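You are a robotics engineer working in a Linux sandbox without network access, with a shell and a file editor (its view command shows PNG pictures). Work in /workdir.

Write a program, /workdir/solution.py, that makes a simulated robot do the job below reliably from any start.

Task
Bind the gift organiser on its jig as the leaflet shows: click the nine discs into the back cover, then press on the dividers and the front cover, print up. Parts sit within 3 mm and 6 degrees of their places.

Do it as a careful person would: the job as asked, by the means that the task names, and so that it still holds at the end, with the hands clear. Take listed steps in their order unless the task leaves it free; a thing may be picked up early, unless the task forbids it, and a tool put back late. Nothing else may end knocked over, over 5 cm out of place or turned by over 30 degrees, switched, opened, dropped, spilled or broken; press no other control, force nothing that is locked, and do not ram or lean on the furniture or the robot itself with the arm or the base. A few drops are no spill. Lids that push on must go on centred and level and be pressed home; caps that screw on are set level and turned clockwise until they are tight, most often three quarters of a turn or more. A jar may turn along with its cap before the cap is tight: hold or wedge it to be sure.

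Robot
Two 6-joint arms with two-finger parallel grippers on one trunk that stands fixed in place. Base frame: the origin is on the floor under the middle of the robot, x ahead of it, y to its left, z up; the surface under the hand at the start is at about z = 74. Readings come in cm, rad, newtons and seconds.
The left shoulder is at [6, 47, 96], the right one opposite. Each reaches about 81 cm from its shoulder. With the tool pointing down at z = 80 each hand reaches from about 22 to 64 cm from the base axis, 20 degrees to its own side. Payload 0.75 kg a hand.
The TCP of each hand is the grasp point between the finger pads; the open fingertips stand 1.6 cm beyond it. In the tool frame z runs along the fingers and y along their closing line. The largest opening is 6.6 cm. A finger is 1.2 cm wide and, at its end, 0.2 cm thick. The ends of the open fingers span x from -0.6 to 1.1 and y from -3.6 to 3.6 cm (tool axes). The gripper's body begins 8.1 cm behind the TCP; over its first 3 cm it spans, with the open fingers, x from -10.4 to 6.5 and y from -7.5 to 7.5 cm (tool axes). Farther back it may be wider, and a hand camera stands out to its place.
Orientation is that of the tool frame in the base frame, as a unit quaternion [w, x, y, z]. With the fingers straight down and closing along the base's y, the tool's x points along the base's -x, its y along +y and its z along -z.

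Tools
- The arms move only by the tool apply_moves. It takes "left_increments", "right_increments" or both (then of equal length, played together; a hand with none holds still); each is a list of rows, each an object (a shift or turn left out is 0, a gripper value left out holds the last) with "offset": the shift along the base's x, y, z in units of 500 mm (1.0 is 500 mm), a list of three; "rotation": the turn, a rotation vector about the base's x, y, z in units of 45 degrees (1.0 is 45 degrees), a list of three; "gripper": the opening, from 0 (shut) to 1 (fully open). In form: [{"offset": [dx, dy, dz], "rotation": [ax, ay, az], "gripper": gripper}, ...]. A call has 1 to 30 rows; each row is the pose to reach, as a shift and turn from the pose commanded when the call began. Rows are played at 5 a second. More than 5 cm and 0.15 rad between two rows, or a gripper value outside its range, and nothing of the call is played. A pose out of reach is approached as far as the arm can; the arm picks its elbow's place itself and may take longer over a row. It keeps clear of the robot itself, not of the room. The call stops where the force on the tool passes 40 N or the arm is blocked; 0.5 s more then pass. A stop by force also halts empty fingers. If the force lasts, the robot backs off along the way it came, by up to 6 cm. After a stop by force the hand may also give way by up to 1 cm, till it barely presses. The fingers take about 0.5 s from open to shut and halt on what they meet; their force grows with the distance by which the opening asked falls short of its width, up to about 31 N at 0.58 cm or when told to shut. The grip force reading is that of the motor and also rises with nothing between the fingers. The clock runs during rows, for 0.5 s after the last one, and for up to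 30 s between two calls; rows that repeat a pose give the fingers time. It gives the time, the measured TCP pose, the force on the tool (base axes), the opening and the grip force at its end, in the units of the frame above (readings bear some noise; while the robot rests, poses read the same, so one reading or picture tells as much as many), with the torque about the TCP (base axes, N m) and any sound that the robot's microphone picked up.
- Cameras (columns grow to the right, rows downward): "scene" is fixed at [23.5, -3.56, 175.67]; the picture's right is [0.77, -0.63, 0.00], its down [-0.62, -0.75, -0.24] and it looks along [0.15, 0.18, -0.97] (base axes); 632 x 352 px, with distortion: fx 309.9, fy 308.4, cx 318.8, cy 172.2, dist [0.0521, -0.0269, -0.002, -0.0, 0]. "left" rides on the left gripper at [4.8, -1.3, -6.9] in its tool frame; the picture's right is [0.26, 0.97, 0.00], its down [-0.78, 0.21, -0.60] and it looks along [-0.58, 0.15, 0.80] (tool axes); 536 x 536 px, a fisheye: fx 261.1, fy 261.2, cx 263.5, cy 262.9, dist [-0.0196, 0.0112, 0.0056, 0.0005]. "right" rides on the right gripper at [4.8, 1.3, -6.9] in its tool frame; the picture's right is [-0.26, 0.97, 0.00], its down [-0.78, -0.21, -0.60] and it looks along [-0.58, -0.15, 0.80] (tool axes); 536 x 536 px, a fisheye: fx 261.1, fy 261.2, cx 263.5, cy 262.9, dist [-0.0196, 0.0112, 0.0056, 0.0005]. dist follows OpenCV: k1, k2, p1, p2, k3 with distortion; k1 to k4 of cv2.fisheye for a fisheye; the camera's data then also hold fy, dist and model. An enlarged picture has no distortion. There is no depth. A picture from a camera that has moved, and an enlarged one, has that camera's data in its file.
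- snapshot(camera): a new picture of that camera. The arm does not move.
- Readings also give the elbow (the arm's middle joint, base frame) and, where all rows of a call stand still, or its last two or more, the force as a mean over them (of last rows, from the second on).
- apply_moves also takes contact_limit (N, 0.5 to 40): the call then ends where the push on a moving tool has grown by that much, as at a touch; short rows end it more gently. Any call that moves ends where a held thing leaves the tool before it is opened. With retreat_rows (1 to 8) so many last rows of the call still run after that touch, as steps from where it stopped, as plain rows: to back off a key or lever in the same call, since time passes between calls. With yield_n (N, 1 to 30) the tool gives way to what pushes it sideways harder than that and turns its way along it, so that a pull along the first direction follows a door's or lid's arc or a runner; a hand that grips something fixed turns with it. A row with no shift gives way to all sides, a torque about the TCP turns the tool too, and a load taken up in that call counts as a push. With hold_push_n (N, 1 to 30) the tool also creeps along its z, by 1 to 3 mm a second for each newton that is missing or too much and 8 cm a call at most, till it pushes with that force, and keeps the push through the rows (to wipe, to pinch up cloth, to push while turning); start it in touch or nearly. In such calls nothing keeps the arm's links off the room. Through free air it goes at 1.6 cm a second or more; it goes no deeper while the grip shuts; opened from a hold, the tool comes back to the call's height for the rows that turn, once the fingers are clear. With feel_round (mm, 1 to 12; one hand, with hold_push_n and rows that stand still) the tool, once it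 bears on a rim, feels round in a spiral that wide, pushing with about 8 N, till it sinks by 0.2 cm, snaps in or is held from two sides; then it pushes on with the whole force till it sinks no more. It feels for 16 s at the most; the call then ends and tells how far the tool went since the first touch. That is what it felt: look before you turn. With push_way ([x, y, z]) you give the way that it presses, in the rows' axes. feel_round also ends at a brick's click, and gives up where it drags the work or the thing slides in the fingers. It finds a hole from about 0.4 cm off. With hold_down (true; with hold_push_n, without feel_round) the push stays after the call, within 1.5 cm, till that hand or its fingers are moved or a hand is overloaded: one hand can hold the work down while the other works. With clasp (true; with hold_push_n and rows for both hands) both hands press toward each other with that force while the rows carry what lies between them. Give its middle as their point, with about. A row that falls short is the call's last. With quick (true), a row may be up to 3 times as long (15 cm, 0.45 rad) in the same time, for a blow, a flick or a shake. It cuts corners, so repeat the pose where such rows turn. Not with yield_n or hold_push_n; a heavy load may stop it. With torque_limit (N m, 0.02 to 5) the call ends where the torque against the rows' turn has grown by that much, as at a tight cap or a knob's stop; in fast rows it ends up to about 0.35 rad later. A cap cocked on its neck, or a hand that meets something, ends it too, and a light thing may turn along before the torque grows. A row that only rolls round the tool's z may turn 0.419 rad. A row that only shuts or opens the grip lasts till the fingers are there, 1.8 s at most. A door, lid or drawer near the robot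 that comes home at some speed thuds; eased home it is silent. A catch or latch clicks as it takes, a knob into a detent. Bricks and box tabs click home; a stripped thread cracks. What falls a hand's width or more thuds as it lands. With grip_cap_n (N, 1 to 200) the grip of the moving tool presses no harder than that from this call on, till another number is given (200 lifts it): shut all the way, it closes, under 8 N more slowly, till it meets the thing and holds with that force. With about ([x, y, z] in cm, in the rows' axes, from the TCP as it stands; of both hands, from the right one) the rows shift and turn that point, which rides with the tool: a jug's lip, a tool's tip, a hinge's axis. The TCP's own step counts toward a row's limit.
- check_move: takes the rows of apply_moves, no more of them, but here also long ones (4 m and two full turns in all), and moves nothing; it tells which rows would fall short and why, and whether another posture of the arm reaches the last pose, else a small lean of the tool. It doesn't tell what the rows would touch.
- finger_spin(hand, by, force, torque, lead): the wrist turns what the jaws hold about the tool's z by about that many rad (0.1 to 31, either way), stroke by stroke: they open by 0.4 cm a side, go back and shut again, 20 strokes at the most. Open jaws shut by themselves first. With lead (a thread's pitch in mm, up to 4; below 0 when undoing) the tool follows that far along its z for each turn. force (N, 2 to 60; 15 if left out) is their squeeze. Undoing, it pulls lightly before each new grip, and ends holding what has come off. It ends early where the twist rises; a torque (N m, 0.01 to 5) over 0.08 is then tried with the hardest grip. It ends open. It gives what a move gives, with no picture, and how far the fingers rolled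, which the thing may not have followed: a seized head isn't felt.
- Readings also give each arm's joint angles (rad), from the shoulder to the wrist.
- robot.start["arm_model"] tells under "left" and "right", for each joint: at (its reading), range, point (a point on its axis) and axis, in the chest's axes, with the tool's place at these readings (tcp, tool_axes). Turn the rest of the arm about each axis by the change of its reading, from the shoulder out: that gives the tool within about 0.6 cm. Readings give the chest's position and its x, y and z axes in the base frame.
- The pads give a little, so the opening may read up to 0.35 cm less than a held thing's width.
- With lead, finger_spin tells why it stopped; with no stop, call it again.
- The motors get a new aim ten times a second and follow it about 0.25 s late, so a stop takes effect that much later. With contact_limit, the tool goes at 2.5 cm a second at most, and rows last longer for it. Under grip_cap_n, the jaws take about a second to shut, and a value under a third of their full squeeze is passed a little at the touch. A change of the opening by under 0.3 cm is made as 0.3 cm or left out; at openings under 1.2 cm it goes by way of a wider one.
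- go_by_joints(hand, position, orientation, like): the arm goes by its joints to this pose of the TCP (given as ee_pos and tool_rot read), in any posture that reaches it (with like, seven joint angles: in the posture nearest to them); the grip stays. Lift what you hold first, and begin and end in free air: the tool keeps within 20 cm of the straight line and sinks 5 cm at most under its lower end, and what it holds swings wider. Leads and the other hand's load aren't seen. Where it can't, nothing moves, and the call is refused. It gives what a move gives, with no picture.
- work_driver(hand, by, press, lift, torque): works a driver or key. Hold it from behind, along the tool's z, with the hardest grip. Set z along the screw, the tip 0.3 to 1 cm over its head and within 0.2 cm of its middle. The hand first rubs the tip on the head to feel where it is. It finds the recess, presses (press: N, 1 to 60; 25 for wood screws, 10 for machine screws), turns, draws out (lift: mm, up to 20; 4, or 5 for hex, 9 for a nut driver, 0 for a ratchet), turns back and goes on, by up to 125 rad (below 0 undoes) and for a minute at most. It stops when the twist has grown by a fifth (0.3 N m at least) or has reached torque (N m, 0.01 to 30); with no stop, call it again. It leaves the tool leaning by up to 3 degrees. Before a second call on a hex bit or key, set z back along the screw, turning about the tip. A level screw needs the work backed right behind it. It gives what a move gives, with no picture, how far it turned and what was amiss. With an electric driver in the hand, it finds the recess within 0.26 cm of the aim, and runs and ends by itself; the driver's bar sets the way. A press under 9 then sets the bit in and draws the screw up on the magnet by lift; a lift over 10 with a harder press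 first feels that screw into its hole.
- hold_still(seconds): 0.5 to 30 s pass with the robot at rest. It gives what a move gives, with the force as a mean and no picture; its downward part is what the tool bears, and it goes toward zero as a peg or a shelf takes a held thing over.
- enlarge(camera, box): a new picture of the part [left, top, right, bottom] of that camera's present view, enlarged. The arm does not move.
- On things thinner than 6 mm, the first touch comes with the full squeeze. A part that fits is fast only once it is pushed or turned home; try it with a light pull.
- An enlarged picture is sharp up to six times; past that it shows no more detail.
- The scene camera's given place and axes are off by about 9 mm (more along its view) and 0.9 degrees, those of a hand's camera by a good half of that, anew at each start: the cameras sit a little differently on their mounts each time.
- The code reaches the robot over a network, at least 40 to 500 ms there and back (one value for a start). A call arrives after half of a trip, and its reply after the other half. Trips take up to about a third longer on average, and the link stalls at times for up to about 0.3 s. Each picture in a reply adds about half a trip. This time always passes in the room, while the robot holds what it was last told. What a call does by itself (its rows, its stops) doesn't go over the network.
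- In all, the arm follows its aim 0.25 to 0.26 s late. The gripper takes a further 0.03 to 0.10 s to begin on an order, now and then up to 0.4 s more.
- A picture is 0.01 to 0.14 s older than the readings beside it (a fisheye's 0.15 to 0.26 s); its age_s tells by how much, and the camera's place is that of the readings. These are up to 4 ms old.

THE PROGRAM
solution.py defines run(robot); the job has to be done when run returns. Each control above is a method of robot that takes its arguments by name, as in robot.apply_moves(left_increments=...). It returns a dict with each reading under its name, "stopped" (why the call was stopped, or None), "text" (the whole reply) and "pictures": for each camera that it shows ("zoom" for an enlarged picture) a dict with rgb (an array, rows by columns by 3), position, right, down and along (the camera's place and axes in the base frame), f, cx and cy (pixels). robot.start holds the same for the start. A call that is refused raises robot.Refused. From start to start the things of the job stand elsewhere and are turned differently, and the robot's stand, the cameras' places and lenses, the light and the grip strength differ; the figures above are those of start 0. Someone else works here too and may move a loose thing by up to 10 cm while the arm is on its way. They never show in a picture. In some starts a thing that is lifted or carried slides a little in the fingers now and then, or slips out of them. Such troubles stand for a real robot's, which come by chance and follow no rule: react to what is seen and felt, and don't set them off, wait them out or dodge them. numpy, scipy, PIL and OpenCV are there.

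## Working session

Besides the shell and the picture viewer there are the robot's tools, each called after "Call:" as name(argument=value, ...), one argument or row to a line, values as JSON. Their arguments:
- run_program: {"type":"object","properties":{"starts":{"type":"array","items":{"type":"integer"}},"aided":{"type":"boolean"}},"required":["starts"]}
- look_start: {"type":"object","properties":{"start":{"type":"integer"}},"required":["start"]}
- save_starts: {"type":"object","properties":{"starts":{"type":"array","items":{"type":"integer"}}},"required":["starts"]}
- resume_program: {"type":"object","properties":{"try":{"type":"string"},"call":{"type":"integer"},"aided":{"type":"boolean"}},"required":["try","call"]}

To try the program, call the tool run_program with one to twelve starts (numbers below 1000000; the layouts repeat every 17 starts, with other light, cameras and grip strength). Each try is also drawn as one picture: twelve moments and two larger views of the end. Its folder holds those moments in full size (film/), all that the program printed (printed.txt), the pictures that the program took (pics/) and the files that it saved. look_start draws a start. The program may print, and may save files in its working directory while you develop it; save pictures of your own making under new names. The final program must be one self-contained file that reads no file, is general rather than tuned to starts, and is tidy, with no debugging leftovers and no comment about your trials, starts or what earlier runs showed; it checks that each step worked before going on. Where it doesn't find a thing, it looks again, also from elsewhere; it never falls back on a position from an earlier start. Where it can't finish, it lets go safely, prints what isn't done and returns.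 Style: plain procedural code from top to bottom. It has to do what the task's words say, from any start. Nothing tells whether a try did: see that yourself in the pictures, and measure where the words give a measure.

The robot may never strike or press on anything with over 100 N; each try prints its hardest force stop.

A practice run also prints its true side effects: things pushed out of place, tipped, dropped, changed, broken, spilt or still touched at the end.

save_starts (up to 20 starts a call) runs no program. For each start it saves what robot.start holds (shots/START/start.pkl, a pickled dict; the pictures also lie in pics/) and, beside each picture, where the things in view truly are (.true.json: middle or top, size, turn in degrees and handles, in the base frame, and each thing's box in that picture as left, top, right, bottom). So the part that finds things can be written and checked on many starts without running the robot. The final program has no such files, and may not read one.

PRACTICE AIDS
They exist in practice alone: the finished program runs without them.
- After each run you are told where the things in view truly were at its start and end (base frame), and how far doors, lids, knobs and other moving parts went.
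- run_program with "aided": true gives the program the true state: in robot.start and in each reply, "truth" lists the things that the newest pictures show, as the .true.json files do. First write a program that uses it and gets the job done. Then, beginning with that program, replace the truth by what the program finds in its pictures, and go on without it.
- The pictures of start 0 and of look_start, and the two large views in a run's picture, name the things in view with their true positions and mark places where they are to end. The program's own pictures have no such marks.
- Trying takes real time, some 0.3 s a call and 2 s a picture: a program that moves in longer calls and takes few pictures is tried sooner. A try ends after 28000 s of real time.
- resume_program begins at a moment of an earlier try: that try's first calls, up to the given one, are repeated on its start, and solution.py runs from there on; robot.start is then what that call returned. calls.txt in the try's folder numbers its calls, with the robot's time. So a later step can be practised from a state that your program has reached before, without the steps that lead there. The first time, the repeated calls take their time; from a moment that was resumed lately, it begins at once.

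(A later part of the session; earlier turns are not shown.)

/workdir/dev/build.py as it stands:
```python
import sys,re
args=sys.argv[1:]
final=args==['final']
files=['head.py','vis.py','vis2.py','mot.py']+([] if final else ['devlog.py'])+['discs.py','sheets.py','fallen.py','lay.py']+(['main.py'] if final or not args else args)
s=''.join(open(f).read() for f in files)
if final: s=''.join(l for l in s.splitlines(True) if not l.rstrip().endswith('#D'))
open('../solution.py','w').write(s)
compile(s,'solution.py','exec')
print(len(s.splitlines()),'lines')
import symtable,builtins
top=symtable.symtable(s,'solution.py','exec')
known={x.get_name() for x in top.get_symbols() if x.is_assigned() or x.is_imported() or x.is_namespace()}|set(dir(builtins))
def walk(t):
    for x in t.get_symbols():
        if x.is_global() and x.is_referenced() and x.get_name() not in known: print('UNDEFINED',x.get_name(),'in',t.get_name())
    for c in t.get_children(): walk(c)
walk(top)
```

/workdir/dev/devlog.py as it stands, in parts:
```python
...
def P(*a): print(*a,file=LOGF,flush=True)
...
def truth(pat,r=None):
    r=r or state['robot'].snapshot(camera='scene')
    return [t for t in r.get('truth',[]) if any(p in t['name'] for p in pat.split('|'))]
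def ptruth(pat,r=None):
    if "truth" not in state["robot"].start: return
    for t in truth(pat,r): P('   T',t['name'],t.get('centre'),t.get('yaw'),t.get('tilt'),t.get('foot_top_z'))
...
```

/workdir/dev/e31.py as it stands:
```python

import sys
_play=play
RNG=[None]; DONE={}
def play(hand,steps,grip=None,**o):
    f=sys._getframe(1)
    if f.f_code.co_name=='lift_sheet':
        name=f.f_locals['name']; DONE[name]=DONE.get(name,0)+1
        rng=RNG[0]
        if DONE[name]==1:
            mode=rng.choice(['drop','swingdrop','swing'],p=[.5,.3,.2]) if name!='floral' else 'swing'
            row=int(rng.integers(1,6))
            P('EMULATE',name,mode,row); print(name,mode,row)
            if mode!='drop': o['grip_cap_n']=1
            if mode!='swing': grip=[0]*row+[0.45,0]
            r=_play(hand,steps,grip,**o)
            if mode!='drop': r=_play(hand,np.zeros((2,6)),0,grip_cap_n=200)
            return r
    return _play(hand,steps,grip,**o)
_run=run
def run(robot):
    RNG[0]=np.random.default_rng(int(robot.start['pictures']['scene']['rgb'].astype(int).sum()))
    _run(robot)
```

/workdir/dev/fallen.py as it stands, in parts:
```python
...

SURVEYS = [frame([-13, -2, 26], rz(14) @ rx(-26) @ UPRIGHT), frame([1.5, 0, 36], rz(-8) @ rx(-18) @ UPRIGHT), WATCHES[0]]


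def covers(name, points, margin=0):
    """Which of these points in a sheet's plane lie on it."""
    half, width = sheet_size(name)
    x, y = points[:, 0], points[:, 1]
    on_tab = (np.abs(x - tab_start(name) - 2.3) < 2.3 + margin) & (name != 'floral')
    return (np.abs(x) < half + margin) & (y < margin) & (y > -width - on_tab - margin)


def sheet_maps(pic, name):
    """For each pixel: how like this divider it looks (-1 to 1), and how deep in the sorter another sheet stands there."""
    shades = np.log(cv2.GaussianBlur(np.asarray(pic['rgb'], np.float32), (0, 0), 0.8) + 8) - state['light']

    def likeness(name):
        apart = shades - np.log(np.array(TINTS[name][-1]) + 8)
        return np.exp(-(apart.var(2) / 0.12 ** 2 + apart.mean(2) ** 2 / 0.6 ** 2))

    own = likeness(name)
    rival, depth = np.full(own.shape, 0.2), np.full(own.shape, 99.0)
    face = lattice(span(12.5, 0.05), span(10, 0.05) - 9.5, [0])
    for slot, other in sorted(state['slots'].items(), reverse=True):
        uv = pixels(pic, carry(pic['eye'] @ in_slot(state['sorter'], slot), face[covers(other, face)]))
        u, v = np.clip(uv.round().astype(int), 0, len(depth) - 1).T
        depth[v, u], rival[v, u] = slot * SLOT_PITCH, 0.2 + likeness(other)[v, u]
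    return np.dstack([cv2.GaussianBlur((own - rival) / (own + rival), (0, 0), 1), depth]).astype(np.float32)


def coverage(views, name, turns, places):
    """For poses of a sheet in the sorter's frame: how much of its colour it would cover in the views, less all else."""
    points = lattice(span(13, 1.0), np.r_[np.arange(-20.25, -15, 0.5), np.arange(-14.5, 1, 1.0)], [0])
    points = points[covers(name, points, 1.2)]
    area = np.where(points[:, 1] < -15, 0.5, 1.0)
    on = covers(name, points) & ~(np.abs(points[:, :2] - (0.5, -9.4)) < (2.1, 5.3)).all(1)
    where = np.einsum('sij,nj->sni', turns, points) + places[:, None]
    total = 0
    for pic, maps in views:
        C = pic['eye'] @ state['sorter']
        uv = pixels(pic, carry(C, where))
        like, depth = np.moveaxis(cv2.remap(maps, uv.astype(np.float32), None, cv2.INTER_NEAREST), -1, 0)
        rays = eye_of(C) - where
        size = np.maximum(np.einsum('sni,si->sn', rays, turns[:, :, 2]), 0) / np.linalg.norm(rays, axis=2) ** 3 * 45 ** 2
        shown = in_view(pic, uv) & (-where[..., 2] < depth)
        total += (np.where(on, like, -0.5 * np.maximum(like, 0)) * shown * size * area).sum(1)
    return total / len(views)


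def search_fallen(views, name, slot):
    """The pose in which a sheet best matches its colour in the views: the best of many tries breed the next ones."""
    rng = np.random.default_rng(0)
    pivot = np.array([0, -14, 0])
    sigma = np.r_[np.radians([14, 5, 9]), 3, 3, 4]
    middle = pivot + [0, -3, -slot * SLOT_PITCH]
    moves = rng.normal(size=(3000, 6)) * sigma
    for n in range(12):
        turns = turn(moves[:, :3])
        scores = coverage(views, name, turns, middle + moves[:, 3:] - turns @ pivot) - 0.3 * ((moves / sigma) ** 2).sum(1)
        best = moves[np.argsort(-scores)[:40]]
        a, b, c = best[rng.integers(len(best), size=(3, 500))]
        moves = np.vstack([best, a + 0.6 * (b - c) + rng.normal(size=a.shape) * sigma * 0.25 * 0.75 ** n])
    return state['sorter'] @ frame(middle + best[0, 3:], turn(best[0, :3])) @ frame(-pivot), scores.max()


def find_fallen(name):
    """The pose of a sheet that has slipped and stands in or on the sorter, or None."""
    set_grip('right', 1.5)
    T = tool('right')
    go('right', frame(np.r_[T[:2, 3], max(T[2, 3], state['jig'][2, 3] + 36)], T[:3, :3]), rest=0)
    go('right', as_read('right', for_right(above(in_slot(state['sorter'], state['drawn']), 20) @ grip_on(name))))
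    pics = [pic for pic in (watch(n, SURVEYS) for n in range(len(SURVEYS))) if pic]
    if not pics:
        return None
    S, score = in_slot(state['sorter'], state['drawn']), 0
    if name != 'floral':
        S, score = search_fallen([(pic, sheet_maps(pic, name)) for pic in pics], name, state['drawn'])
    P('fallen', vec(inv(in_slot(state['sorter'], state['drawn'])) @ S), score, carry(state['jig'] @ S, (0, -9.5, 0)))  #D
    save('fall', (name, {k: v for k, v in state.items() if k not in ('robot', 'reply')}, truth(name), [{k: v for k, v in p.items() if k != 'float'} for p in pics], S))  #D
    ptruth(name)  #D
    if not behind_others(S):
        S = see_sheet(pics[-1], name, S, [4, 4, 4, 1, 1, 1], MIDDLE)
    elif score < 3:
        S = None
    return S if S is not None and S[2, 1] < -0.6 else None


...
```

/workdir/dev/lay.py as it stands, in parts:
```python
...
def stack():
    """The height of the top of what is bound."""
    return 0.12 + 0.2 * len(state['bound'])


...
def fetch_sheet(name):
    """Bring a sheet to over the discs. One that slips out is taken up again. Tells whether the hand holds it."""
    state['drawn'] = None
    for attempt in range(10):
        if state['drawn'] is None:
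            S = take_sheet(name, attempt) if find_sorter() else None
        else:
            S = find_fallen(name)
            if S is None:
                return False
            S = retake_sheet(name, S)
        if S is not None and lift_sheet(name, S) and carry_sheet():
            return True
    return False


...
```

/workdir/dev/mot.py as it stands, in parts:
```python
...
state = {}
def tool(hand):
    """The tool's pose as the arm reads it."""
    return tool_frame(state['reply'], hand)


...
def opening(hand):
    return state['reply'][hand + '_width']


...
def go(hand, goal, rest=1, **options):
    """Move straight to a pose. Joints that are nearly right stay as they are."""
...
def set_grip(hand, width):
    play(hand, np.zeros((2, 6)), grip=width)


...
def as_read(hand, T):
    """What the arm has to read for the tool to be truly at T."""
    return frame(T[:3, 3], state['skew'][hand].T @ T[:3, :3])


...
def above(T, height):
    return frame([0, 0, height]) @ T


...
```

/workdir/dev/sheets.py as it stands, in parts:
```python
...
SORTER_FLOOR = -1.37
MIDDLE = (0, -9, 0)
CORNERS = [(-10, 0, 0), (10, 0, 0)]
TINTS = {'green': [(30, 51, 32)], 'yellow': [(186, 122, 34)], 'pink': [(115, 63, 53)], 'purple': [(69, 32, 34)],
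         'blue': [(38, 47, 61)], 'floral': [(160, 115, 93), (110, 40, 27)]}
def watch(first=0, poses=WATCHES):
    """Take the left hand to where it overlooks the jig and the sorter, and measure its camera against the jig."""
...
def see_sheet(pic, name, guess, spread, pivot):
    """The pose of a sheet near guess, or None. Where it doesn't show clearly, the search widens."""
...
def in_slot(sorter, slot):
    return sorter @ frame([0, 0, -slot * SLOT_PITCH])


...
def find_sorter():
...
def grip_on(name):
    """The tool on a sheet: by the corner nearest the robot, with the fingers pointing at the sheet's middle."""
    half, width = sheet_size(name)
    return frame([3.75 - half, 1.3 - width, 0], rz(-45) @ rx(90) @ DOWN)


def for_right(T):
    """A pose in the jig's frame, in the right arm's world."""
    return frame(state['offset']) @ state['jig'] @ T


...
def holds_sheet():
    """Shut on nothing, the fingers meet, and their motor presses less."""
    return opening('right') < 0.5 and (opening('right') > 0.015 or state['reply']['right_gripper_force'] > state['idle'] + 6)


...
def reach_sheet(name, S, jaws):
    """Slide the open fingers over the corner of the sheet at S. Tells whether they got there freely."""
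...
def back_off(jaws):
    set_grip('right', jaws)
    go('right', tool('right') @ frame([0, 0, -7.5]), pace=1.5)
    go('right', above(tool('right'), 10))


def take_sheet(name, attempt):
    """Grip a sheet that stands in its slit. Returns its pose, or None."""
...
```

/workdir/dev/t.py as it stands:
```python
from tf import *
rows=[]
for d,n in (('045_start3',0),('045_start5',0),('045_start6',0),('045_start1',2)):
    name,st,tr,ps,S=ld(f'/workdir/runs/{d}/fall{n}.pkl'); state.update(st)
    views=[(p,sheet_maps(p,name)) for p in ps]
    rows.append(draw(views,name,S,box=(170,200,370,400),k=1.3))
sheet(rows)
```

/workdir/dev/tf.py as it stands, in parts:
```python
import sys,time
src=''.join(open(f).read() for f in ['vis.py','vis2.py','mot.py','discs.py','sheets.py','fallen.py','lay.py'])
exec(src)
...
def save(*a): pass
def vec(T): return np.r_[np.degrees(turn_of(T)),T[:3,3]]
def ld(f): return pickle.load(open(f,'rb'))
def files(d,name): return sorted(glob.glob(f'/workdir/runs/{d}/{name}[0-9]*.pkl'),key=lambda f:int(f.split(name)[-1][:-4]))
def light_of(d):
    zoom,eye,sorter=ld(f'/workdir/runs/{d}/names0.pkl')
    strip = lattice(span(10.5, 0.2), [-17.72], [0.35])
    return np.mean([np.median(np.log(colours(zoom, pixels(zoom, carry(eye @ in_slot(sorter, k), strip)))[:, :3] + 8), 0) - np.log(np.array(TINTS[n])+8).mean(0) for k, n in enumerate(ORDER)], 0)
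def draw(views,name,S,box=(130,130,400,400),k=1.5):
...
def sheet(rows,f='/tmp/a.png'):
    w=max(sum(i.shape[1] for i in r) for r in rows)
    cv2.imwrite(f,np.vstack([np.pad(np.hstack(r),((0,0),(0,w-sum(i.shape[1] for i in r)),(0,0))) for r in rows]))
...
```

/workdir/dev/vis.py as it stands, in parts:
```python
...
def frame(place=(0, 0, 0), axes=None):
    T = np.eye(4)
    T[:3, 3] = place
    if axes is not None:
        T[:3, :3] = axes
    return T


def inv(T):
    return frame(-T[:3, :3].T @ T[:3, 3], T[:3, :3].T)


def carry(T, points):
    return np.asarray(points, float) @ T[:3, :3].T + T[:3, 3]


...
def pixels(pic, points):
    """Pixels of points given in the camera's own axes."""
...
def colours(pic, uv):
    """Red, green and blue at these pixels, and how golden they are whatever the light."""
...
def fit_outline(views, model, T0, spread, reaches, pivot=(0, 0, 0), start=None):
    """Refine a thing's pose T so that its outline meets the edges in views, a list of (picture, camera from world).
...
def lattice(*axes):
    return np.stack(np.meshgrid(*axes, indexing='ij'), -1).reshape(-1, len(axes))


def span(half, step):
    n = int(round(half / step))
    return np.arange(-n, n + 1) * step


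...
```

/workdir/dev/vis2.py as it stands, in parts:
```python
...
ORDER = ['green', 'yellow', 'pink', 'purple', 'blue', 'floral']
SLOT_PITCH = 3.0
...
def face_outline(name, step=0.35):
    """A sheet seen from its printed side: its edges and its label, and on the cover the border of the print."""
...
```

View /tmp/a.png

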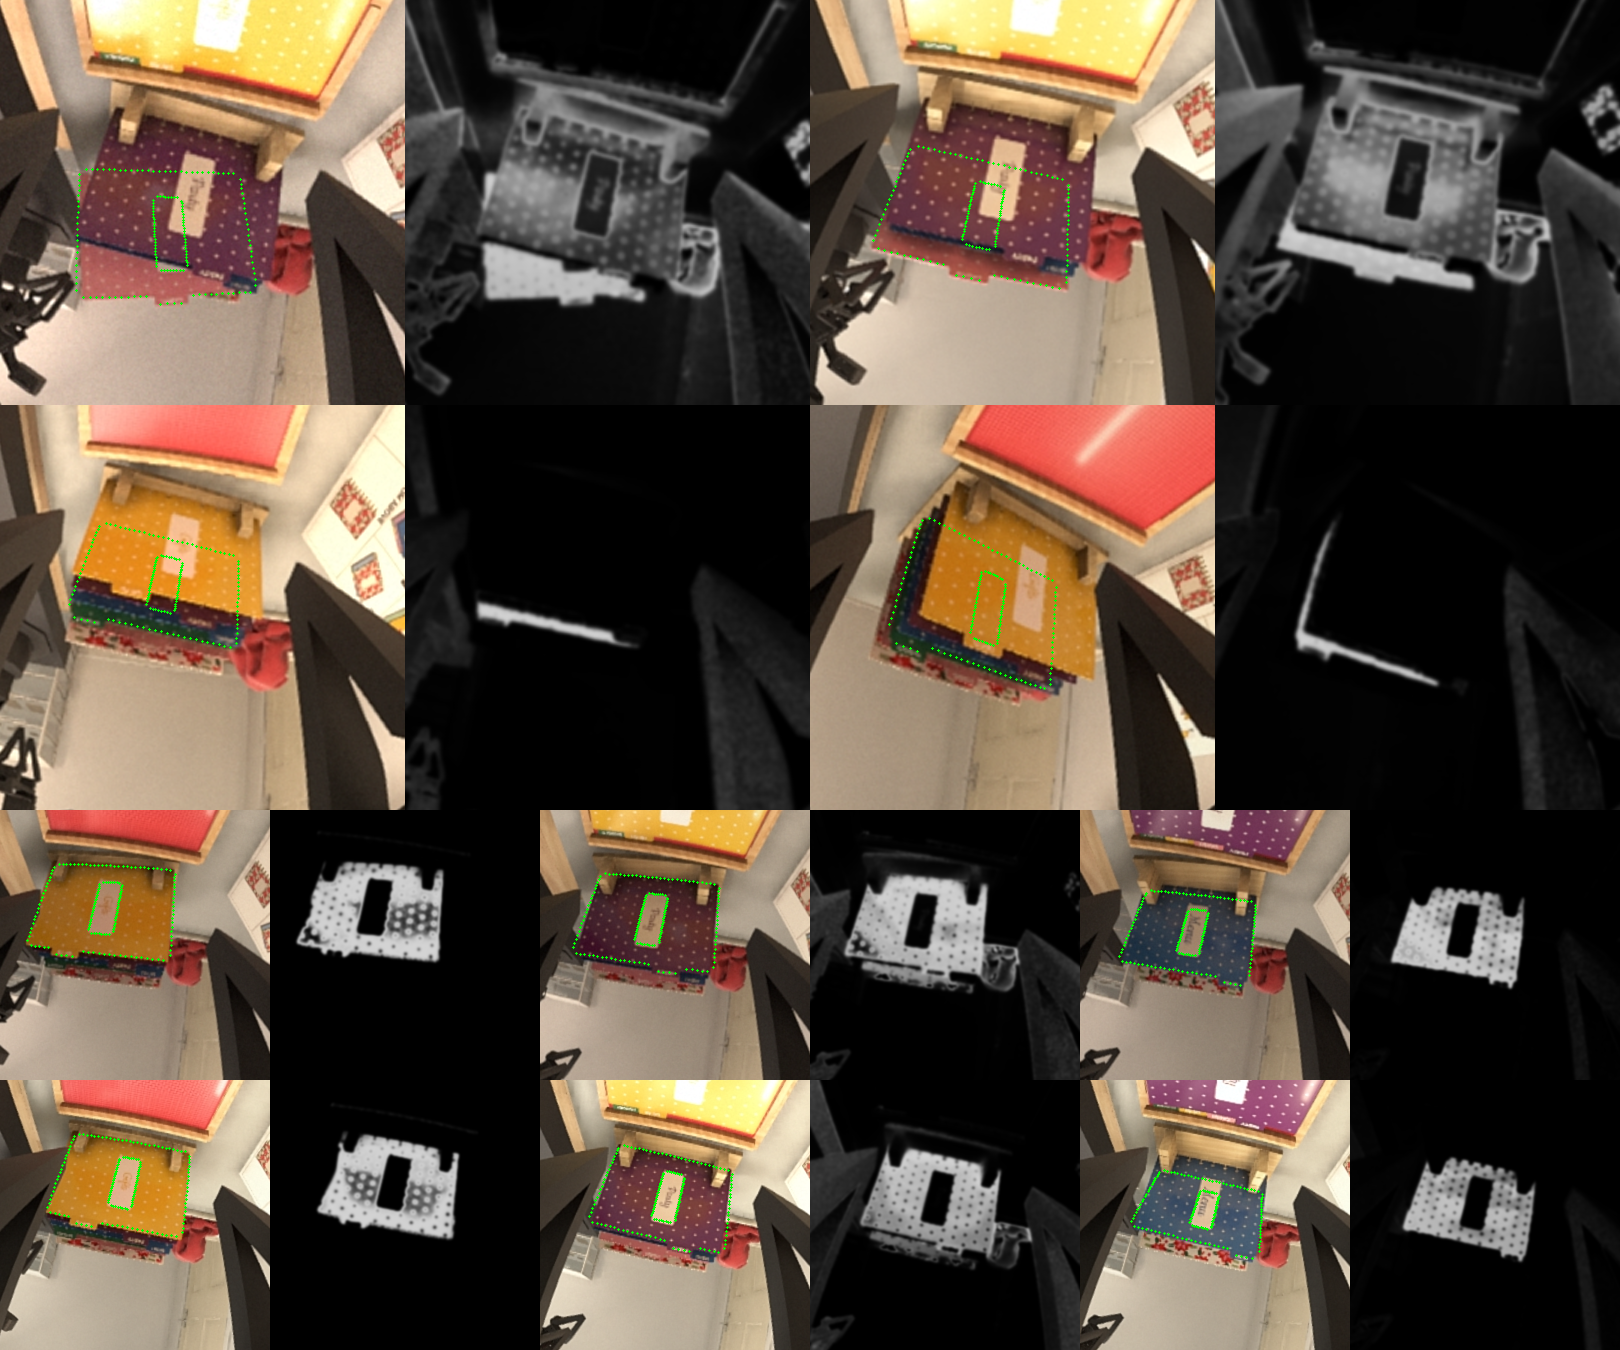

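```bash
cd /workdir/dev; sed -n '/^EMULATE pink/,$p' ../runs/045_start1/log.txt | head -24 | cut -c1-190
sed -i "s/,('045_start1',2)//" t.py; python3 t.py
```

```text
EMULATE pink swingdrop 4
   563.1 r [-0.42 -2.33 23.05] 7 g0.0 {'grip_cap_n': 1} p [ 34.91 -19.54 118.68] F [-1.6, -7.0, -6.3] w 0.07 0.0 heard: thud
   564.1 r [0. 0. 0.] 2 g0.0 {'grip_cap_n': 200} p [ 34.9  -19.55 118.88] F [-1.7, -8.0, -7.6] w 0.07 0.1 
lifted [-1.15 -0.67  1.86 -1.05  0.49 -0.74]
glance [-0.02  0.06 -0.01 -0.04 -0.02 -0.01]
sheet pink [-80.78   4.51  -6.09  -1.74 -40.44  25.55] 0.03225806451612903 [ 0.01  0.04  0.11 -0.12  0.54 -0.18]
sheet pink [-74.65  30.56  29.65 -18.44 -38.52  25.55] 0.14516129032258066 [-0.49 -2.66  1.09  0.18  0.03 -0.18]
   567.3 l [-4.26 -1.54 -3.39] 5 g6.6  p [42.37 23.87 99.02] F [14.6, -3.0, 0.6] w 6.58 0.0 
watch [-0.23 -0.22 -0.43  0.05 -0.11  0.2 ] 0.9717314487632509
sheet pink [-80.73   4.94  -5.98  -1.85 -40.39  25.92] 0.026881720430107527 [ 0.03  0.27  0.45 -0.13  0.13 -0.06]
sheet pink [-79.74  21.96  18.11 -14.56 -38.53  23.4 ] 0.08333333333333333 [-2.35 -1.54 -0.62  0.03  0.05  0.21]
   570.7 l [ 7.36 -0.17 -1.5 ] 6 g6.6  p [49.3  23.61 98.46] F [-16.3, 4.0, -4.4] w 6.58 0.1 
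watch [-0.   -0.4  -0.47  0.06 -0.09  0.15] 0.9645390070921985
sheet pink [-80.78   4.77  -5.96  -1.65 -40.35  26.17] 0.021505376344086023 [-0.01  0.14  0.36  0.04 -0.09  0.04]
sheet pink [-82.57  18.62   8.93 -11.24 -38.4   22.79] 0.15591397849462366 [-3.38  1.47  0.77  0.45  0.23  0.79]
   574.5 r [ 2.3  20.93 -2.06] 7   p [ 37.22   1.15 116.45] F [-5.6, -14.1, -6.9] w 0.07 0.1 
   577.1 r [ -0.3   11.94 -19.33] 10   p [36.95 12.93 96.98] F [-5.2, -17.2, -0.5] w 0.07 0.0 
glance [ 0.02  0.08 -0.01 -0.06  0.02  0.  ]
sheet pink [-55.31  -2.06   4.37  -2.47   1.3    7.1 ] 0.23655913978494625 [ 2.66 -3.77  2.72 -1.62  0.52  0.26]
sheet pink [-57.13  14.13  23.49  -7.89   2.06   2.02] 0.25 [ 0.03  0.94  0.25 -0.21 -0.04 -0.51]
   580.3 l [-7.23  0.1   1.31] 6 g6.6  p [42.46 23.8  98.8 ] F [14.5, -4.5, 0.8] w 6.58 0.0 
watch [-0.24 -0.25 -0.36  0.02 -0.09  0.19] 0.9540636042402827
sheet pink [-50.24   0.43  -0.13   2.04   2.19   8.1 ] 0.3172043010752688 [7.76 0.43 0.09 2.06 0.6  0.62]
sheet pink [-54.21  -2.58  -0.46   3.19   1.09   5.  ] 0.260752688172043 [ 3.81 -1.89  0.41 -0.71 -0.09 -0.36]
```

View /tmp/a.png

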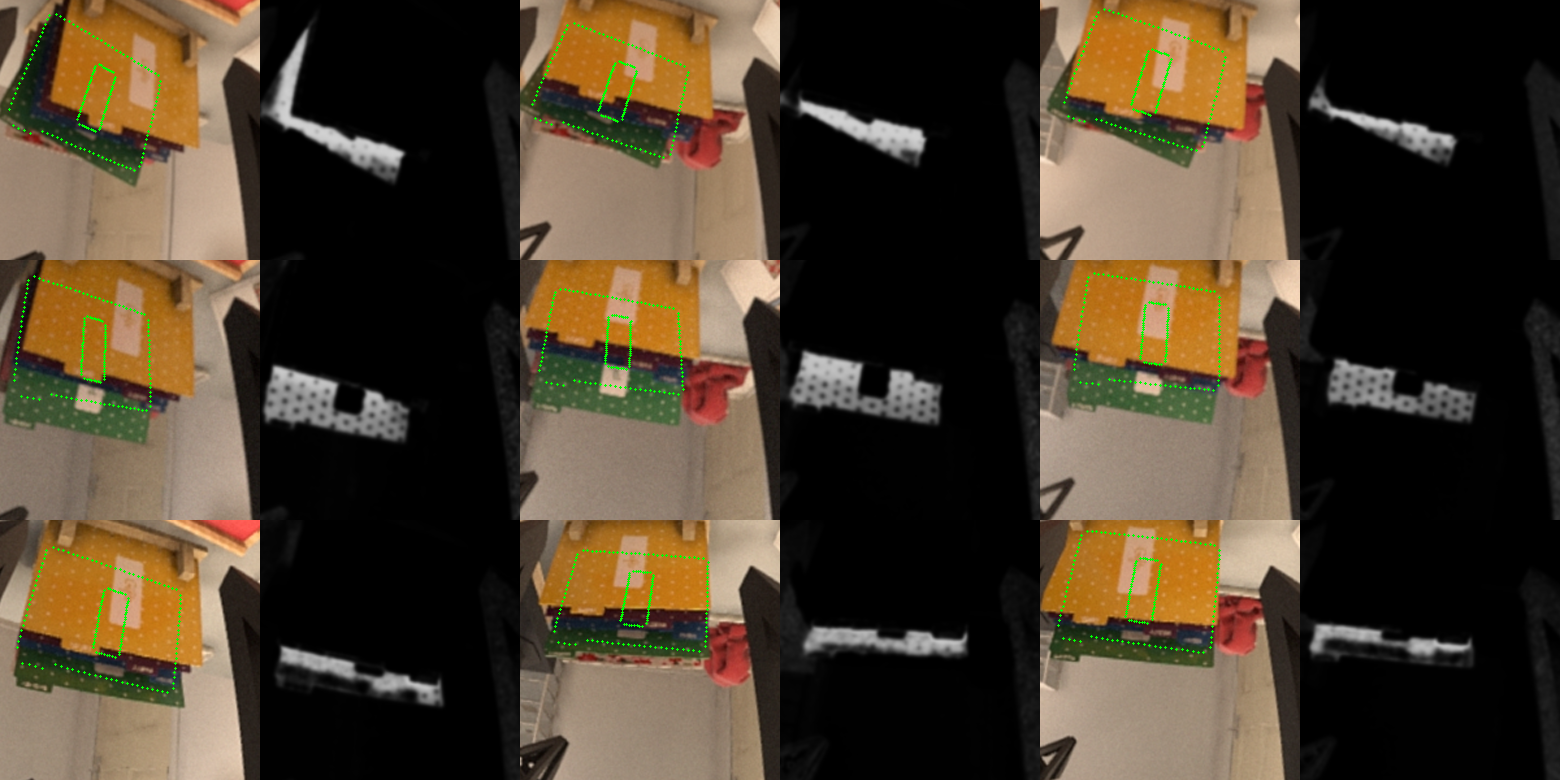

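```bash
cd /workdir/dev; cat > t.py <<'E'
from tf import *
import os
# chroma of faces (well-fitted sheets), relative to light
im=np.full((900,900,3),255,np.uint8)
COL=dict(green=(0,150,0),yellow=(0,200,230),pink=(200,120,255),purple=(120,0,100),blue=(255,0,0),floral=(0,0,0))
def ch(l): return np.stack([(l[...,0]-l[...,1])/2**.5,(l[...,0]+l[...,1]-2*l[...,2])/6**.5],-1)
def put(c,col,r=1): cv2.circle(im,(int(350+400*c[0]),int(650-400*c[1])),r,col,-1)
pts=lattice(np.r_[-7,-5,4.5,7,10],[-7,-11,-15,-17],[0.1])
for d in sorted(glob.glob('/workdir/runs/042_*')+glob.glob('/workdir/runs/045_*')):
    d=os.path.basename(d); L=light_of(d); seen=set()
    for f in files(d,'sheet'):
        pic,eye,S,name,on=ld(f)[:5]
        key=(name,int(-S[2,1]*8),int(S[2,3]/10))
        if on.mean()<0.75 or key in seen or S[2,1]>-0.7 or name=='floral': continue
        seen.add(key)
        for p in pts:
            c=np.median(colours(pic,pixels(pic,carry(eye@S,p+lattice(span(.8,.4),span(.8,.4),[0]))))[:,:3],0)
            put(ch(np.log(c+8)-L),COL[name])
        c=np.median(colours(pic,pixels(pic,carry(eye@S,lattice(span(1.5,.4)+.5,span(4,.4)-9,[0]))))[:,:3],0)
        put(ch(np.log(c+8)-L),(128,128,128),2)
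for d,boxes in (('045_start6',[(270,315,310,318),(230,302,260,306)]),('045_start5',[(200,290,240,310)]),('045_start3',[(270,298,300,310)])):
    name,st,tr,ps,S=ld(f'/workdir/runs/{d}/fall0.pkl')
    for b in boxes:
        l=np.log(np.median(ps[2]['rgb'][b[1]:b[3],b[0]:b[2]].reshape(-1,3),0)+8)-st['light']
        print(d,np.exp(l)-8,ch(l)); put(ch(l),(0,255,0),6)
for n in ORDER:
    for t in TINTS[n]: put(ch(np.log(np.array(t)+8.)),(0,0,255),5)
cv2.line(im,(350,0),(350,900),(200,200,200)); cv2.line(im,(0,650),(900,650),(200,200,200))
cv2.imwrite('/tmp/a.png',im)
E
python3 t.py
```

```text
Traceback (most recent call last):
  File "/workdir/dev/t.py", line 18, in <module>
    put(ch(np.log(c+8)-L),COL[name])
                          ~~~^^^^^^
KeyError: None
```

View /tmp/a.png

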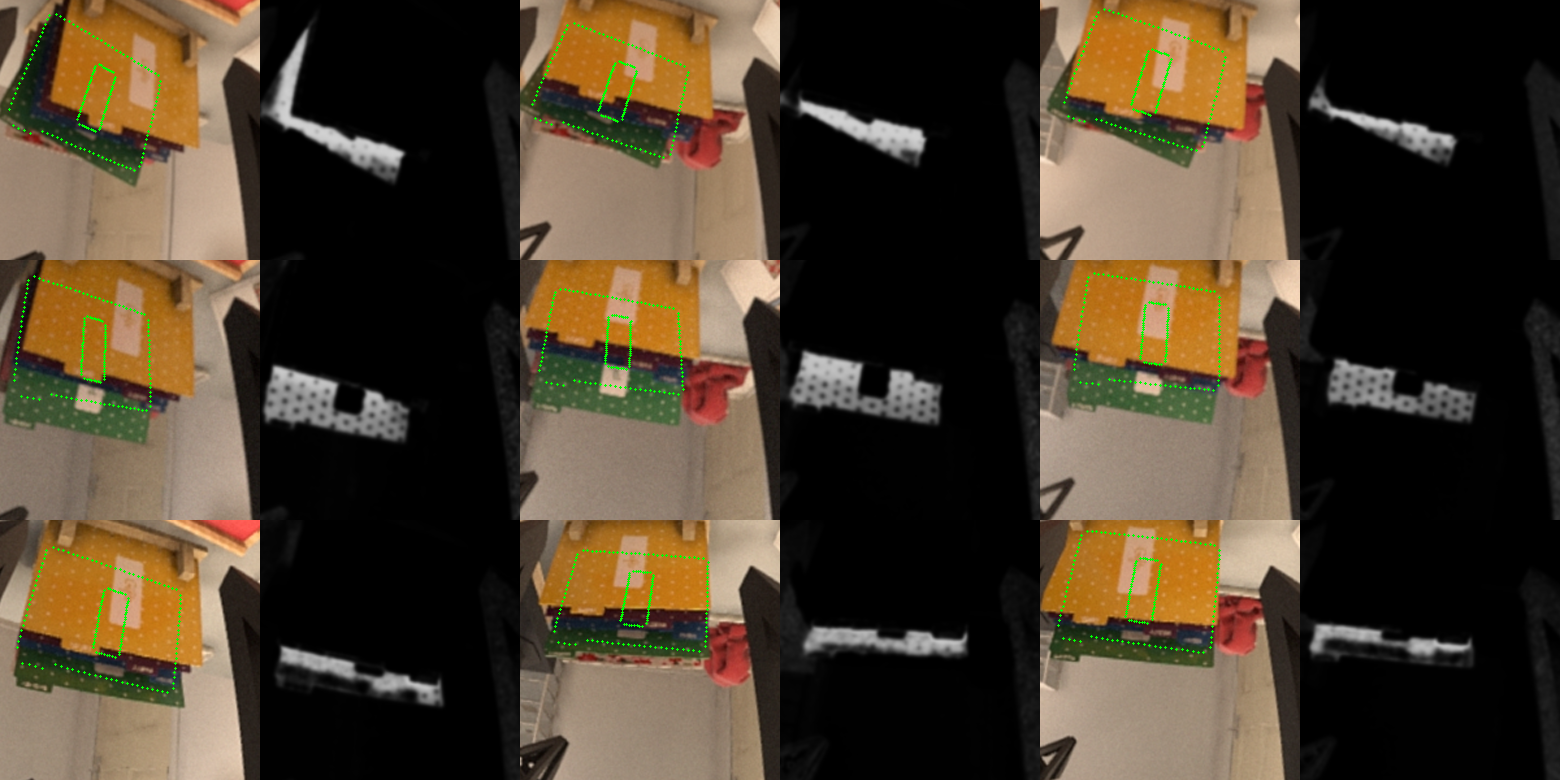

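```bash
cd /workdir/dev; sed -i "s/or name=='floral': continue/or name in('floral',None): continue/" t.py; python3 t.py
```

```text
045_start6 [139.32 123.02 106.99] [0.08 0.15]
045_start6 [52.37 61.58 26.82] [-0.1   0.51]
045_start5 [70.02 97.44 59.04] [-0.21  0.25]
045_start3 [69.11 74.46 57.62] [-0.05  0.16]
```

View /tmp/a.png

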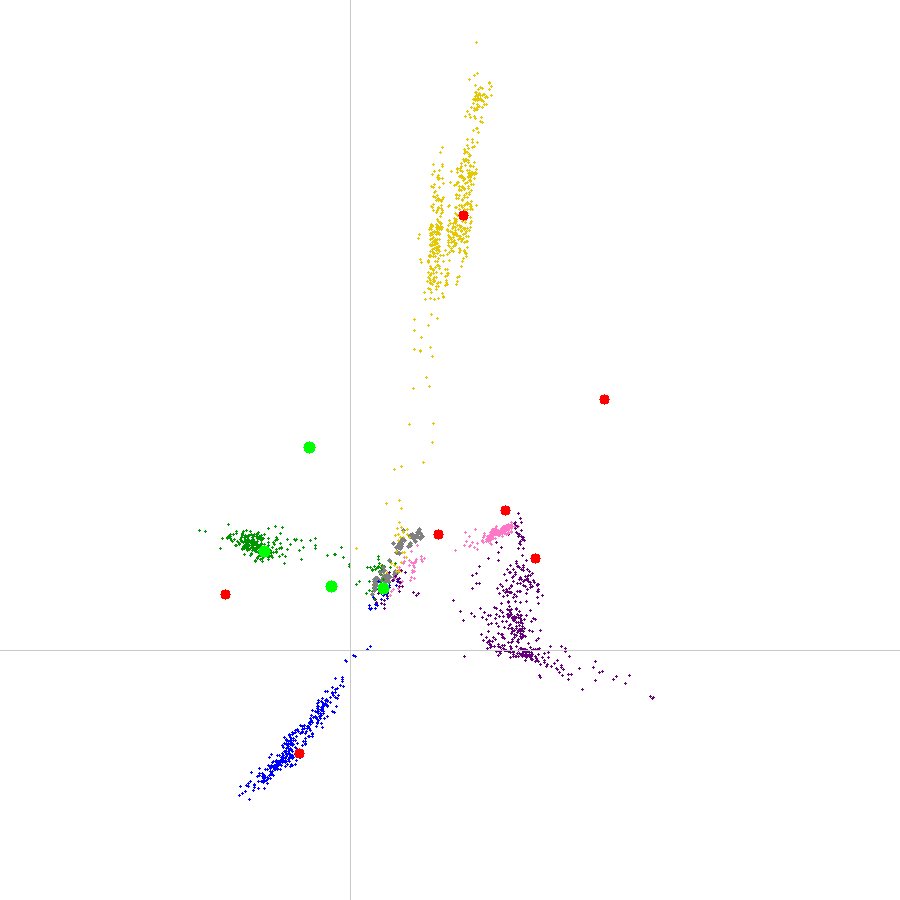

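```bash
cd /workdir/dev; cat > t.py <<'E'
from tf import *
import os
pts=lattice(np.r_[-7,-5,4.5,7,10],[-7,-11,-15,-17],[0.1])
D={}
for d in sorted(glob.glob('/workdir/runs/042_*')+glob.glob('/workdir/runs/045_*')):
    d=os.path.basename(d); L=light_of(d); seen=set()
    for f in files(d,'sheet'):
        pic,eye,S,name,on=ld(f)[:5]
        key=(name,int(-S[2,1]>0.93))
        if on.mean()<0.75 or key in seen or S[2,1]>-0.7 or name in('floral',None): continue
        seen.add(key)
        c=np.median(colours(pic,pixels(pic,carry(eye@S,pts)))[:,:3],0)
        D.setdefault(key,[]).append(np.exp(np.log(c+8)-L)-8)
        if name=='blue' and key[1]:
            for k,p in (('floor',(0,0.3,4)),('comb',(9,-3,3))):
                c=np.median(colours(pic,pixels(pic,carry(eye@S,p+lattice(span(.4,.2),[0],span(1,.4)))))[:,:3],0)
                D.setdefault((k,0),[]).append(np.exp(np.log(c+8)-L)-8)
            c=np.median(colours(pic,pixels(pic,carry(eye@S,(0,-28,0)+lattice(span(5,.5),span(2,.4),[0]))))[:,:3],0)
            D.setdefault(('wall',0),[]).append(np.exp(np.log(c+8)-L)-8)
for k,v in sorted(D.items()): print(k,len(v),np.median(v,0).round(),np.min(v,0).round(),np.max(v,0).round())
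for d in sorted(glob.glob('/workdir/runs/044_*')):
    if os.path.exists(d+'/fall0.pkl'):
        name,st,tr,ps=ld(d+'/fall0.pkl'); print(d[-8:],name,st['slots'].keys(),[(t['centre'],t['tilt']) for t in tr])
E
python3 t.py
```

```text
('blue', 0) 9 [ 74. 100. 127.] [ 68.  90. 112.] [ 84. 108. 138.]
('blue', 1) 9 [70. 79. 94.] [55. 69. 80.] [ 87.  93. 109.]
('comb', 0) 9 [235. 208. 146.] [211. 160. 104.] [261. 223. 168.]
('floor', 0) 9 [204. 162. 107.] [163. 128.  82.] [239. 184. 122.]
('green', 0) 13 [ 74. 108.  62.] [67. 98. 55.] [ 85. 127.  74.]
('green', 1) 1 [101. 123.  78.] [101. 123.  78.] [101. 123.  78.]
('pink', 0) 9 [221. 132. 117.] [189. 109.  97.] [251. 148. 132.]
('purple', 0) 9 [108.  55.  77.] [98. 50. 71.] [119.  57.  85.]
('purple', 1) 12 [94. 48. 57.] [81. 44. 50.] [123.  67.  78.]
('wall', 0) 9 [182. 167. 148.] [160. 144. 126.] [203. 177. 155.]
('yellow', 0) 12 [211. 158.  47.] [202. 148.  41.] [261. 193.  58.]
('yellow', 1) 16 [186. 124.  34.] [168. 107.  26.] [223. 147.  48.]
4_start2 green dict_keys([0, 1, 2, 3, 4, 5]) [([39.2, -19.7, 84.7], 90)]
```

```bash
cd /workdir/dev; python3 - <<'E'
f=open('fallen.py').read()
i=f.index('def sheet_maps('); j=f.index('def coverage(')
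f=f[:i]+'''def sheet_maps(pic, name):
    """For each pixel: how like this divider it looks (-1 to 1), and how deep in the sorter another sheet stands there."""
    shades = np.log(cv2.GaussianBlur(np.asarray(pic['rgb'], np.float32), (0, 0), 0.8) + 8) - state['light']

    def distance(tints):
        apart = shades[:, :, None] - np.log(np.array(tints, np.float32) + 8)
        return np.sqrt(3 * apart.var(3) + (0.2 * apart.mean(3)) ** 2).min(2)

    rival, depth = np.minimum(distance(BACKGROUND), 0.4), np.full(shades.shape[:2], 99.0)
    face = lattice(span(12.5, 0.05), span(10, 0.05) - 9.5, [0])
    for slot, other in sorted(state['slots'].items(), reverse=True):
        uv = pixels(pic, carry(pic['eye'] @ in_slot(state['sorter'], slot), face[covers(other, face)]))
        u, v = np.clip(uv.round().astype(int), 0, len(depth) - 1).T
        depth[v, u], rival[v, u] = slot * SLOT_PITCH, np.minimum(rival, distance(TINTS[other] + LIT[other]))[v, u]
    like = np.tanh((rival - distance(TINTS[name] + LIT[name])) / 0.06)
    return np.dstack([cv2.GaussianBlur(like, (0, 0), 1), depth]).astype(np.float32)


'''+f[j:]
f=f.replace('''WATCHES[0]]
''','''WATCHES[0]]
LIT = {'green': [(74, 108, 62), (52, 64, 29)], 'yellow': [(211, 158, 47)], 'pink': [(221, 132, 117)],
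       'purple': [(108, 55, 77), (94, 48, 57)], 'blue': [(74, 100, 127), (70, 79, 94)], 'floral': []}
BACKGROUND = [(182, 167, 148), (204, 162, 107), (200, 165, 135), (60, 55, 48), (170, 55, 45)]
''',1)
f=f.replace('for n in range(12):','for n in range(24):').replace('0.75 ** n','0.85 ** n')
open('fallen.py','w').write(f)
E
cat > tf2.py <<'E'
from tf import *
import os
def cases(pats):
    for pat in pats:
        for d in sorted(glob.glob('/workdir/runs/'+pat)):
            d=os.path.basename(d)
            for f in files(d,'fall'):
                name,st,tr,ps,S=ld(f); yield d+'/'+f.split('fall')[-1][:-4],name,st,tr,ps
def olds():
    for d,sn,c,t in (('042_start189',11,[38.1,-22.7,87.7],90),('042_start192',11,[37.4,-19.1,88.7],107)):
        st=ld(f'/workdir/runs/{d}/state{sn}.pkl'); st['light']=light_of(d); del st['slots'][4]; st['drawn']=4
        yield d,'pink',st,[dict(centre=c,tilt=t)],[ld(files(d,'sheet')[-1])[0]]
if __name__=='__main__':
    rows=[]; 
    import itertools
    for tag,name,st,tr,ps in itertools.chain(cases(sys.argv[1:]),olds() if '045*' in sys.argv else []):
        if name=='floral': continue
        state.update(st); t=time.time()
        views=[(p,sheet_maps(p,name)) for p in ps]
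        S,sc=search_fallen(views,name,st['drawn'])
        print(tag,name,'%.0f'%sc,vec(inv(in_slot(st['sorter'],st['drawn']))@S),'err',carry(st['jig']@S,(0,-9.5,0))-tr[0]['centre'] if tr else None,'tilt %.0f'%np.degrees(np.arccos(S[2,2])),tr and tr[0]['tilt'],'%.1fs'%(time.time()-t))
        rows+=draw(views[-1:],name,S,box=(170,200,370,400),k=1.0)
    sheet([rows[i:i+8] for i in range(0,len(rows),8)])
E
python3 tf2.py '045*'
```

```text
045_start1/0 green 18 [-1.3   0.56 -0.02 -0.76  0.05  0.  ] err [-0.12  0.33  0.01] tilt 91 89 5.2s
045_start1/1 yellow 313 [10.59 -0.96 -0.66  0.37 -4.57  0.42] err [0.   0.54 0.06] tilt 79 78 4.7s
045_start3/0 green 53 [ -5.67   0.63 -15.93   0.9   -2.85  -1.3 ] err [ 0.25 -0.49  0.2 ] tilt 96 90 5.0s
045_start5/0 green 90 [ 5.21 -0.29 -0.83  1.52 -4.64 -1.58] err [-0.02 -0.35 -0.07] tilt 85 79 4.9s
045_start6/0 green 58 [-7.98  0.53 -1.09  0.89 -4.2   1.  ] err [ 0.58  0.07 -0.6 ] tilt 98 104 5.4s
042_start189 pink 57 [-6.38 -0.29 16.27 -3.56 -3.64 -0.22] err [-0.12  1.08  0.36] tilt 96 90 2.0s
042_start192 pink 48 [ 0.93  0.54 -0.44 -1.11 -2.61  6.1 ] err [ 0.11  1.85 -1.24] tilt 89 107 1.8s
```

```bash
cd /workdir/dev; grep -n "hidden" vis.py vis2.py mot.py discs.py sheets.py lay.py fallen.py; python3 - <<'E'
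t=open('tf2.py').read()
t=t.replace("        rows+=draw(","""        for p,m in views: p['hidden']=cv2.dilate(np.uint8(m[...,1]<-carry(inv(st['sorter'])@S,(0,-14,0))[2]-1.2),np.ones((3,3)))>0
        S,on=fit_outline([(p,p['eye']) for p in ps],face_outline(name),S,[10,4,4,1,1,1],[4,3,2,2],(0,-16,0))
        print('      edges',on.sum(1),vec(inv(in_slot(st['sorter'],st['drawn']))@S),'err',carry(st['jig']@S,(0,-9.5,0))-tr[0]['centre'] if tr else None,'tilt %.0f'%np.degrees(np.arccos(S[2,2])))
        rows+=draw(""")
open('tf2.py','w').write(t)
E
python3 tf2.py '045*'
```

```text
vis.py:130:    if 'hidden' in pic:
vis.py:131:        at = np.clip(np.round(grid[:, 2:-2]).astype(int), 0, np.array(pic['hidden'].shape[::-1]) - 1)
vis.py:132:        strength = np.where(pic['hidden'][at[..., 1], at[..., 0]], 0, strength)
045_start1/0 green 18 [-1.3   0.56 -0.02 -0.76  0.05  0.  ] err [-0.12  0.33  0.01] tilt 91 89 4.7s
      edges [90 63 49] [-1.18 -0.33 -0.36 -0.6  -0.06 -0.34] err [-0.06 -0.04  0.12] tilt 91
045_start1/1 yellow 313 [10.59 -0.96 -0.66  0.37 -4.57  0.42] err [0.   0.54 0.06] tilt 79 78 4.6s
      edges [357 353 356] [10.83  0.03 -0.04  0.37 -4.66 -0.01] err [0.03 0.07 0.14] tilt 79
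045_start3/0 green 53 [ -5.67   0.63 -15.93   0.9   -2.85  -1.3 ] err [ 0.25 -0.49  0.2 ] tilt 96 90 5.2s
      edges [119 103  96] [ -1.64  -0.02 -14.87   0.63  -2.85  -0.36] err [ 0.19 -0.21  0.28] tilt 92
045_start5/0 green 90 [ 5.21 -0.29 -0.83  1.52 -4.64 -1.58] err [-0.02 -0.35 -0.07] tilt 85 79 5.5s
      edges [141 164 118] [ 5.16 -0.28 -0.11  1.39 -4.74 -2.09] err [-0.07 -0.84  0.03] tilt 85
045_start6/0 green 58 [-7.98  0.53 -1.09  0.89 -4.2   1.  ] err [ 0.58  0.07 -0.6 ] tilt 98 104 5.6s
      edges [120 115 112] [-16.81   0.73  -0.13   0.39  -5.29  -0.84] err [ 0.3  -0.38  0.18] tilt 107
042_start189 pink 57 [-6.38 -0.29 16.27 -3.56 -3.64 -0.22] err [-0.12  1.08  0.36] tilt 96 90 2.2s
      edges [91] [-5.95 -0.67 15.58 -3.34 -3.76  0.06] err [0.02 1.28 0.52] tilt 96
042_start192 pink 48 [ 0.93  0.54 -0.44 -1.11 -2.61  6.1 ] err [ 0.11  1.85 -1.24] tilt 89 107 2.2s
      edges [77] [-0.26  0.32 -0.49 -1.14 -2.77  6.39] err [ 0.11  2.34 -1.08] tilt 90
```

```bash
cd /workdir/dev; python3 - <<'E'
def rep(t,old,new):
    assert t.count(old)==1,(t.count(old),old)
    return t.replace(old,new)
f=open('fallen.py').read()
f=f[:f.index('def find_fallen(')]+'''def fit_fallen(pics, name):
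    """The pose of a divider that stands in or on the sorter, by its colour and then its edges, or None."""
    views = [(pic, sheet_maps(pic, name)) for pic in pics]
    S, score = search_fallen(views, name, state['drawn'])
    depth = -carry(inv(state['sorter']) @ S, (0, -14, 0))[2]
    for pic, maps in views:
        pic['hidden'] = cv2.dilate(np.uint8(maps[..., 1] < depth - 1.2), np.ones((3, 3))) > 0
    S, on = fit_outline([(pic, pic['eye']) for pic in pics], face_outline(name), S, [10, 4, 4, 1, 1, 1], [4, 3, 2, 2], (0, -16, 0))
    P('fallen', vec(inv(in_slot(state['sorter'], state['drawn'])) @ S), score, on.sum(1), carry(state['jig'] @ S, (0, -9.5, 0)))  #D
    return S if score > 5 else None


def find_fallen(name):
    """Look from several sides for a sheet that has slipped. Returns its pose if it stands in or on the sorter, or None."""
    slit, T = in_slot(state['sorter'], state['drawn']), tool('right')
    set_grip('right', 1.5)
    go('right', frame(np.r_[T[:2, 3], max(T[2, 3], state['jig'][2, 3] + 36)], T[:3, :3]), rest=0)
    go('right', as_read('right', for_right(above(slit, 20) @ grip_on(name))))
    pics = [pic for pic in (watch(n, SURVEYS) for n in range(len(SURVEYS))) if pic]
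    if not pics:
        return None
    save('fall', (name, {k: v for k, v in state.items() if k not in ('robot', 'reply')}, 'truth' in state['robot'].start and truth(name), [{k: v for k, v in p.items() if k != 'float'} for p in pics], None))  #D
    S = see_sheet(pics[-1], name, slit, [2, 2, 4, 1, 1, 0.5], MIDDLE) if name == 'floral' else fit_fallen(pics, name)
    ptruth(name)  #D
    return S if S is not None and S[2, 1] < -0.6 else None


def retake_sheet(name, S, attempt):
    """Grip a sheet where it has come down: like any other if it is back in a slit. Returns its pose, or None."""
    slot = int(round(-carry(inv(state['sorter']) @ S, MIDDLE)[2] / SLOT_PITCH))
    raised = carry(S, np.array(CORNERS) + (0, -18, 0))[:, 2] - SORTER_FLOOR - 18
    P('retake', slot, raised)  #D
    if np.abs(raised).max() < 1.8 and S[2, 1] < -0.98 and slot not in state['slots']:
        state['slots'][slot] = name
        S = take_sheet(name, attempt) if find_sorter() else None
        state['slots'].pop(slot, None)
        return S
    jaws = 4.0 if raised[0] > 2.5 else 2.1
    go('right', above(as_read('right', for_right(S) @ grip_on(name) @ frame([0, 0, -7.5])), 5), grip=jaws, rest=0)
    if reach_sheet(name, S, jaws):
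        set_grip('right', 0)
    if not holds_sheet() or opening('right') > 0.15:
        back_off(jaws)
        return None
    return S
'''
open('fallen.py','w').write(f)
b=open('lay.py').read()
b=rep(b,"S = retake_sheet(name, S)","S = retake_sheet(name, S, attempt - 1)")
open('lay.py','w').write(b)
a=open('sheets.py').read()
a=rep(a,'''    """Shut on nothing, the fingers meet, and their motor presses less."""
    return opening('right') < 0.5 and (opening('right') > 0.015 or state['reply']['right_gripper_force'] > state['idle'] + 6)
''','''    """Shut on nothing, the fingers meet, and their motor presses less. A grip that has gone slack is first shut anew."""
    if opening('right') < 0.5 and state['reply']['right_gripper_force'] < state['idle'] / 2:
        set_grip('right', 0)
    surplus = state['reply']['right_gripper_force'] - state['idle']
    return opening('right') < 0.5 and surplus > (-3 if opening('right') > 0.015 else 6)
''')
open('sheets.py','w').write(a)
e=open('e31.py').read()
e=rep(e,"            if mode!='drop': r=_play(hand,np.zeros((2,6)),0,grip_cap_n=200)\n","            if mode!='drop': r=_play(hand,np.zeros((2,6)),0 if mode=='swing' else 1.5,grip_cap_n=200)\n            if mode=='swingdrop': set_grip('right',0)\n")
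open('e31.py','w').write(e)
E
python3 build.py main.py e31.py
cat > rl.sh <<'E'
#!/bin/bash
# compact recovery log
for d in ../runs/$1*; do echo "## $d"; sed -n '/^=====/,$p' $d/log.txt | grep -E '^(=====|EMUL|fallen|retake|in hand|lifted|laid|   T )|stopped in' | awk '/^lifted/{n=0;next} /^in hand/{if(n++<2)print;next} /^laid/{next} /^   T/{if(p~/^fallen/)print; p=$0; next} {print; p=$0}' | cut -c1-130 | head -${2:-50}; done
E
chmod +x rl.sh; grep -h "idle\|g0.0" ../runs/042_start19[0-5]/log.txt | grep " r " | grep -o 'w 0\.[0-9]* [0-9.]*' | sort | awk '{k=$2; if(!(k in mn)||$3<mn[k])mn[k]=$3; if($3>mx[k])mx[k]=$3} END{for(k in mn)print k,mn[k],mx[k]}'
```

```text
1610 lines
0.03 32.3 33.3
0.04 31.5 33.4
0.05 27.7 28.4
0.0 22.0 25.8
```

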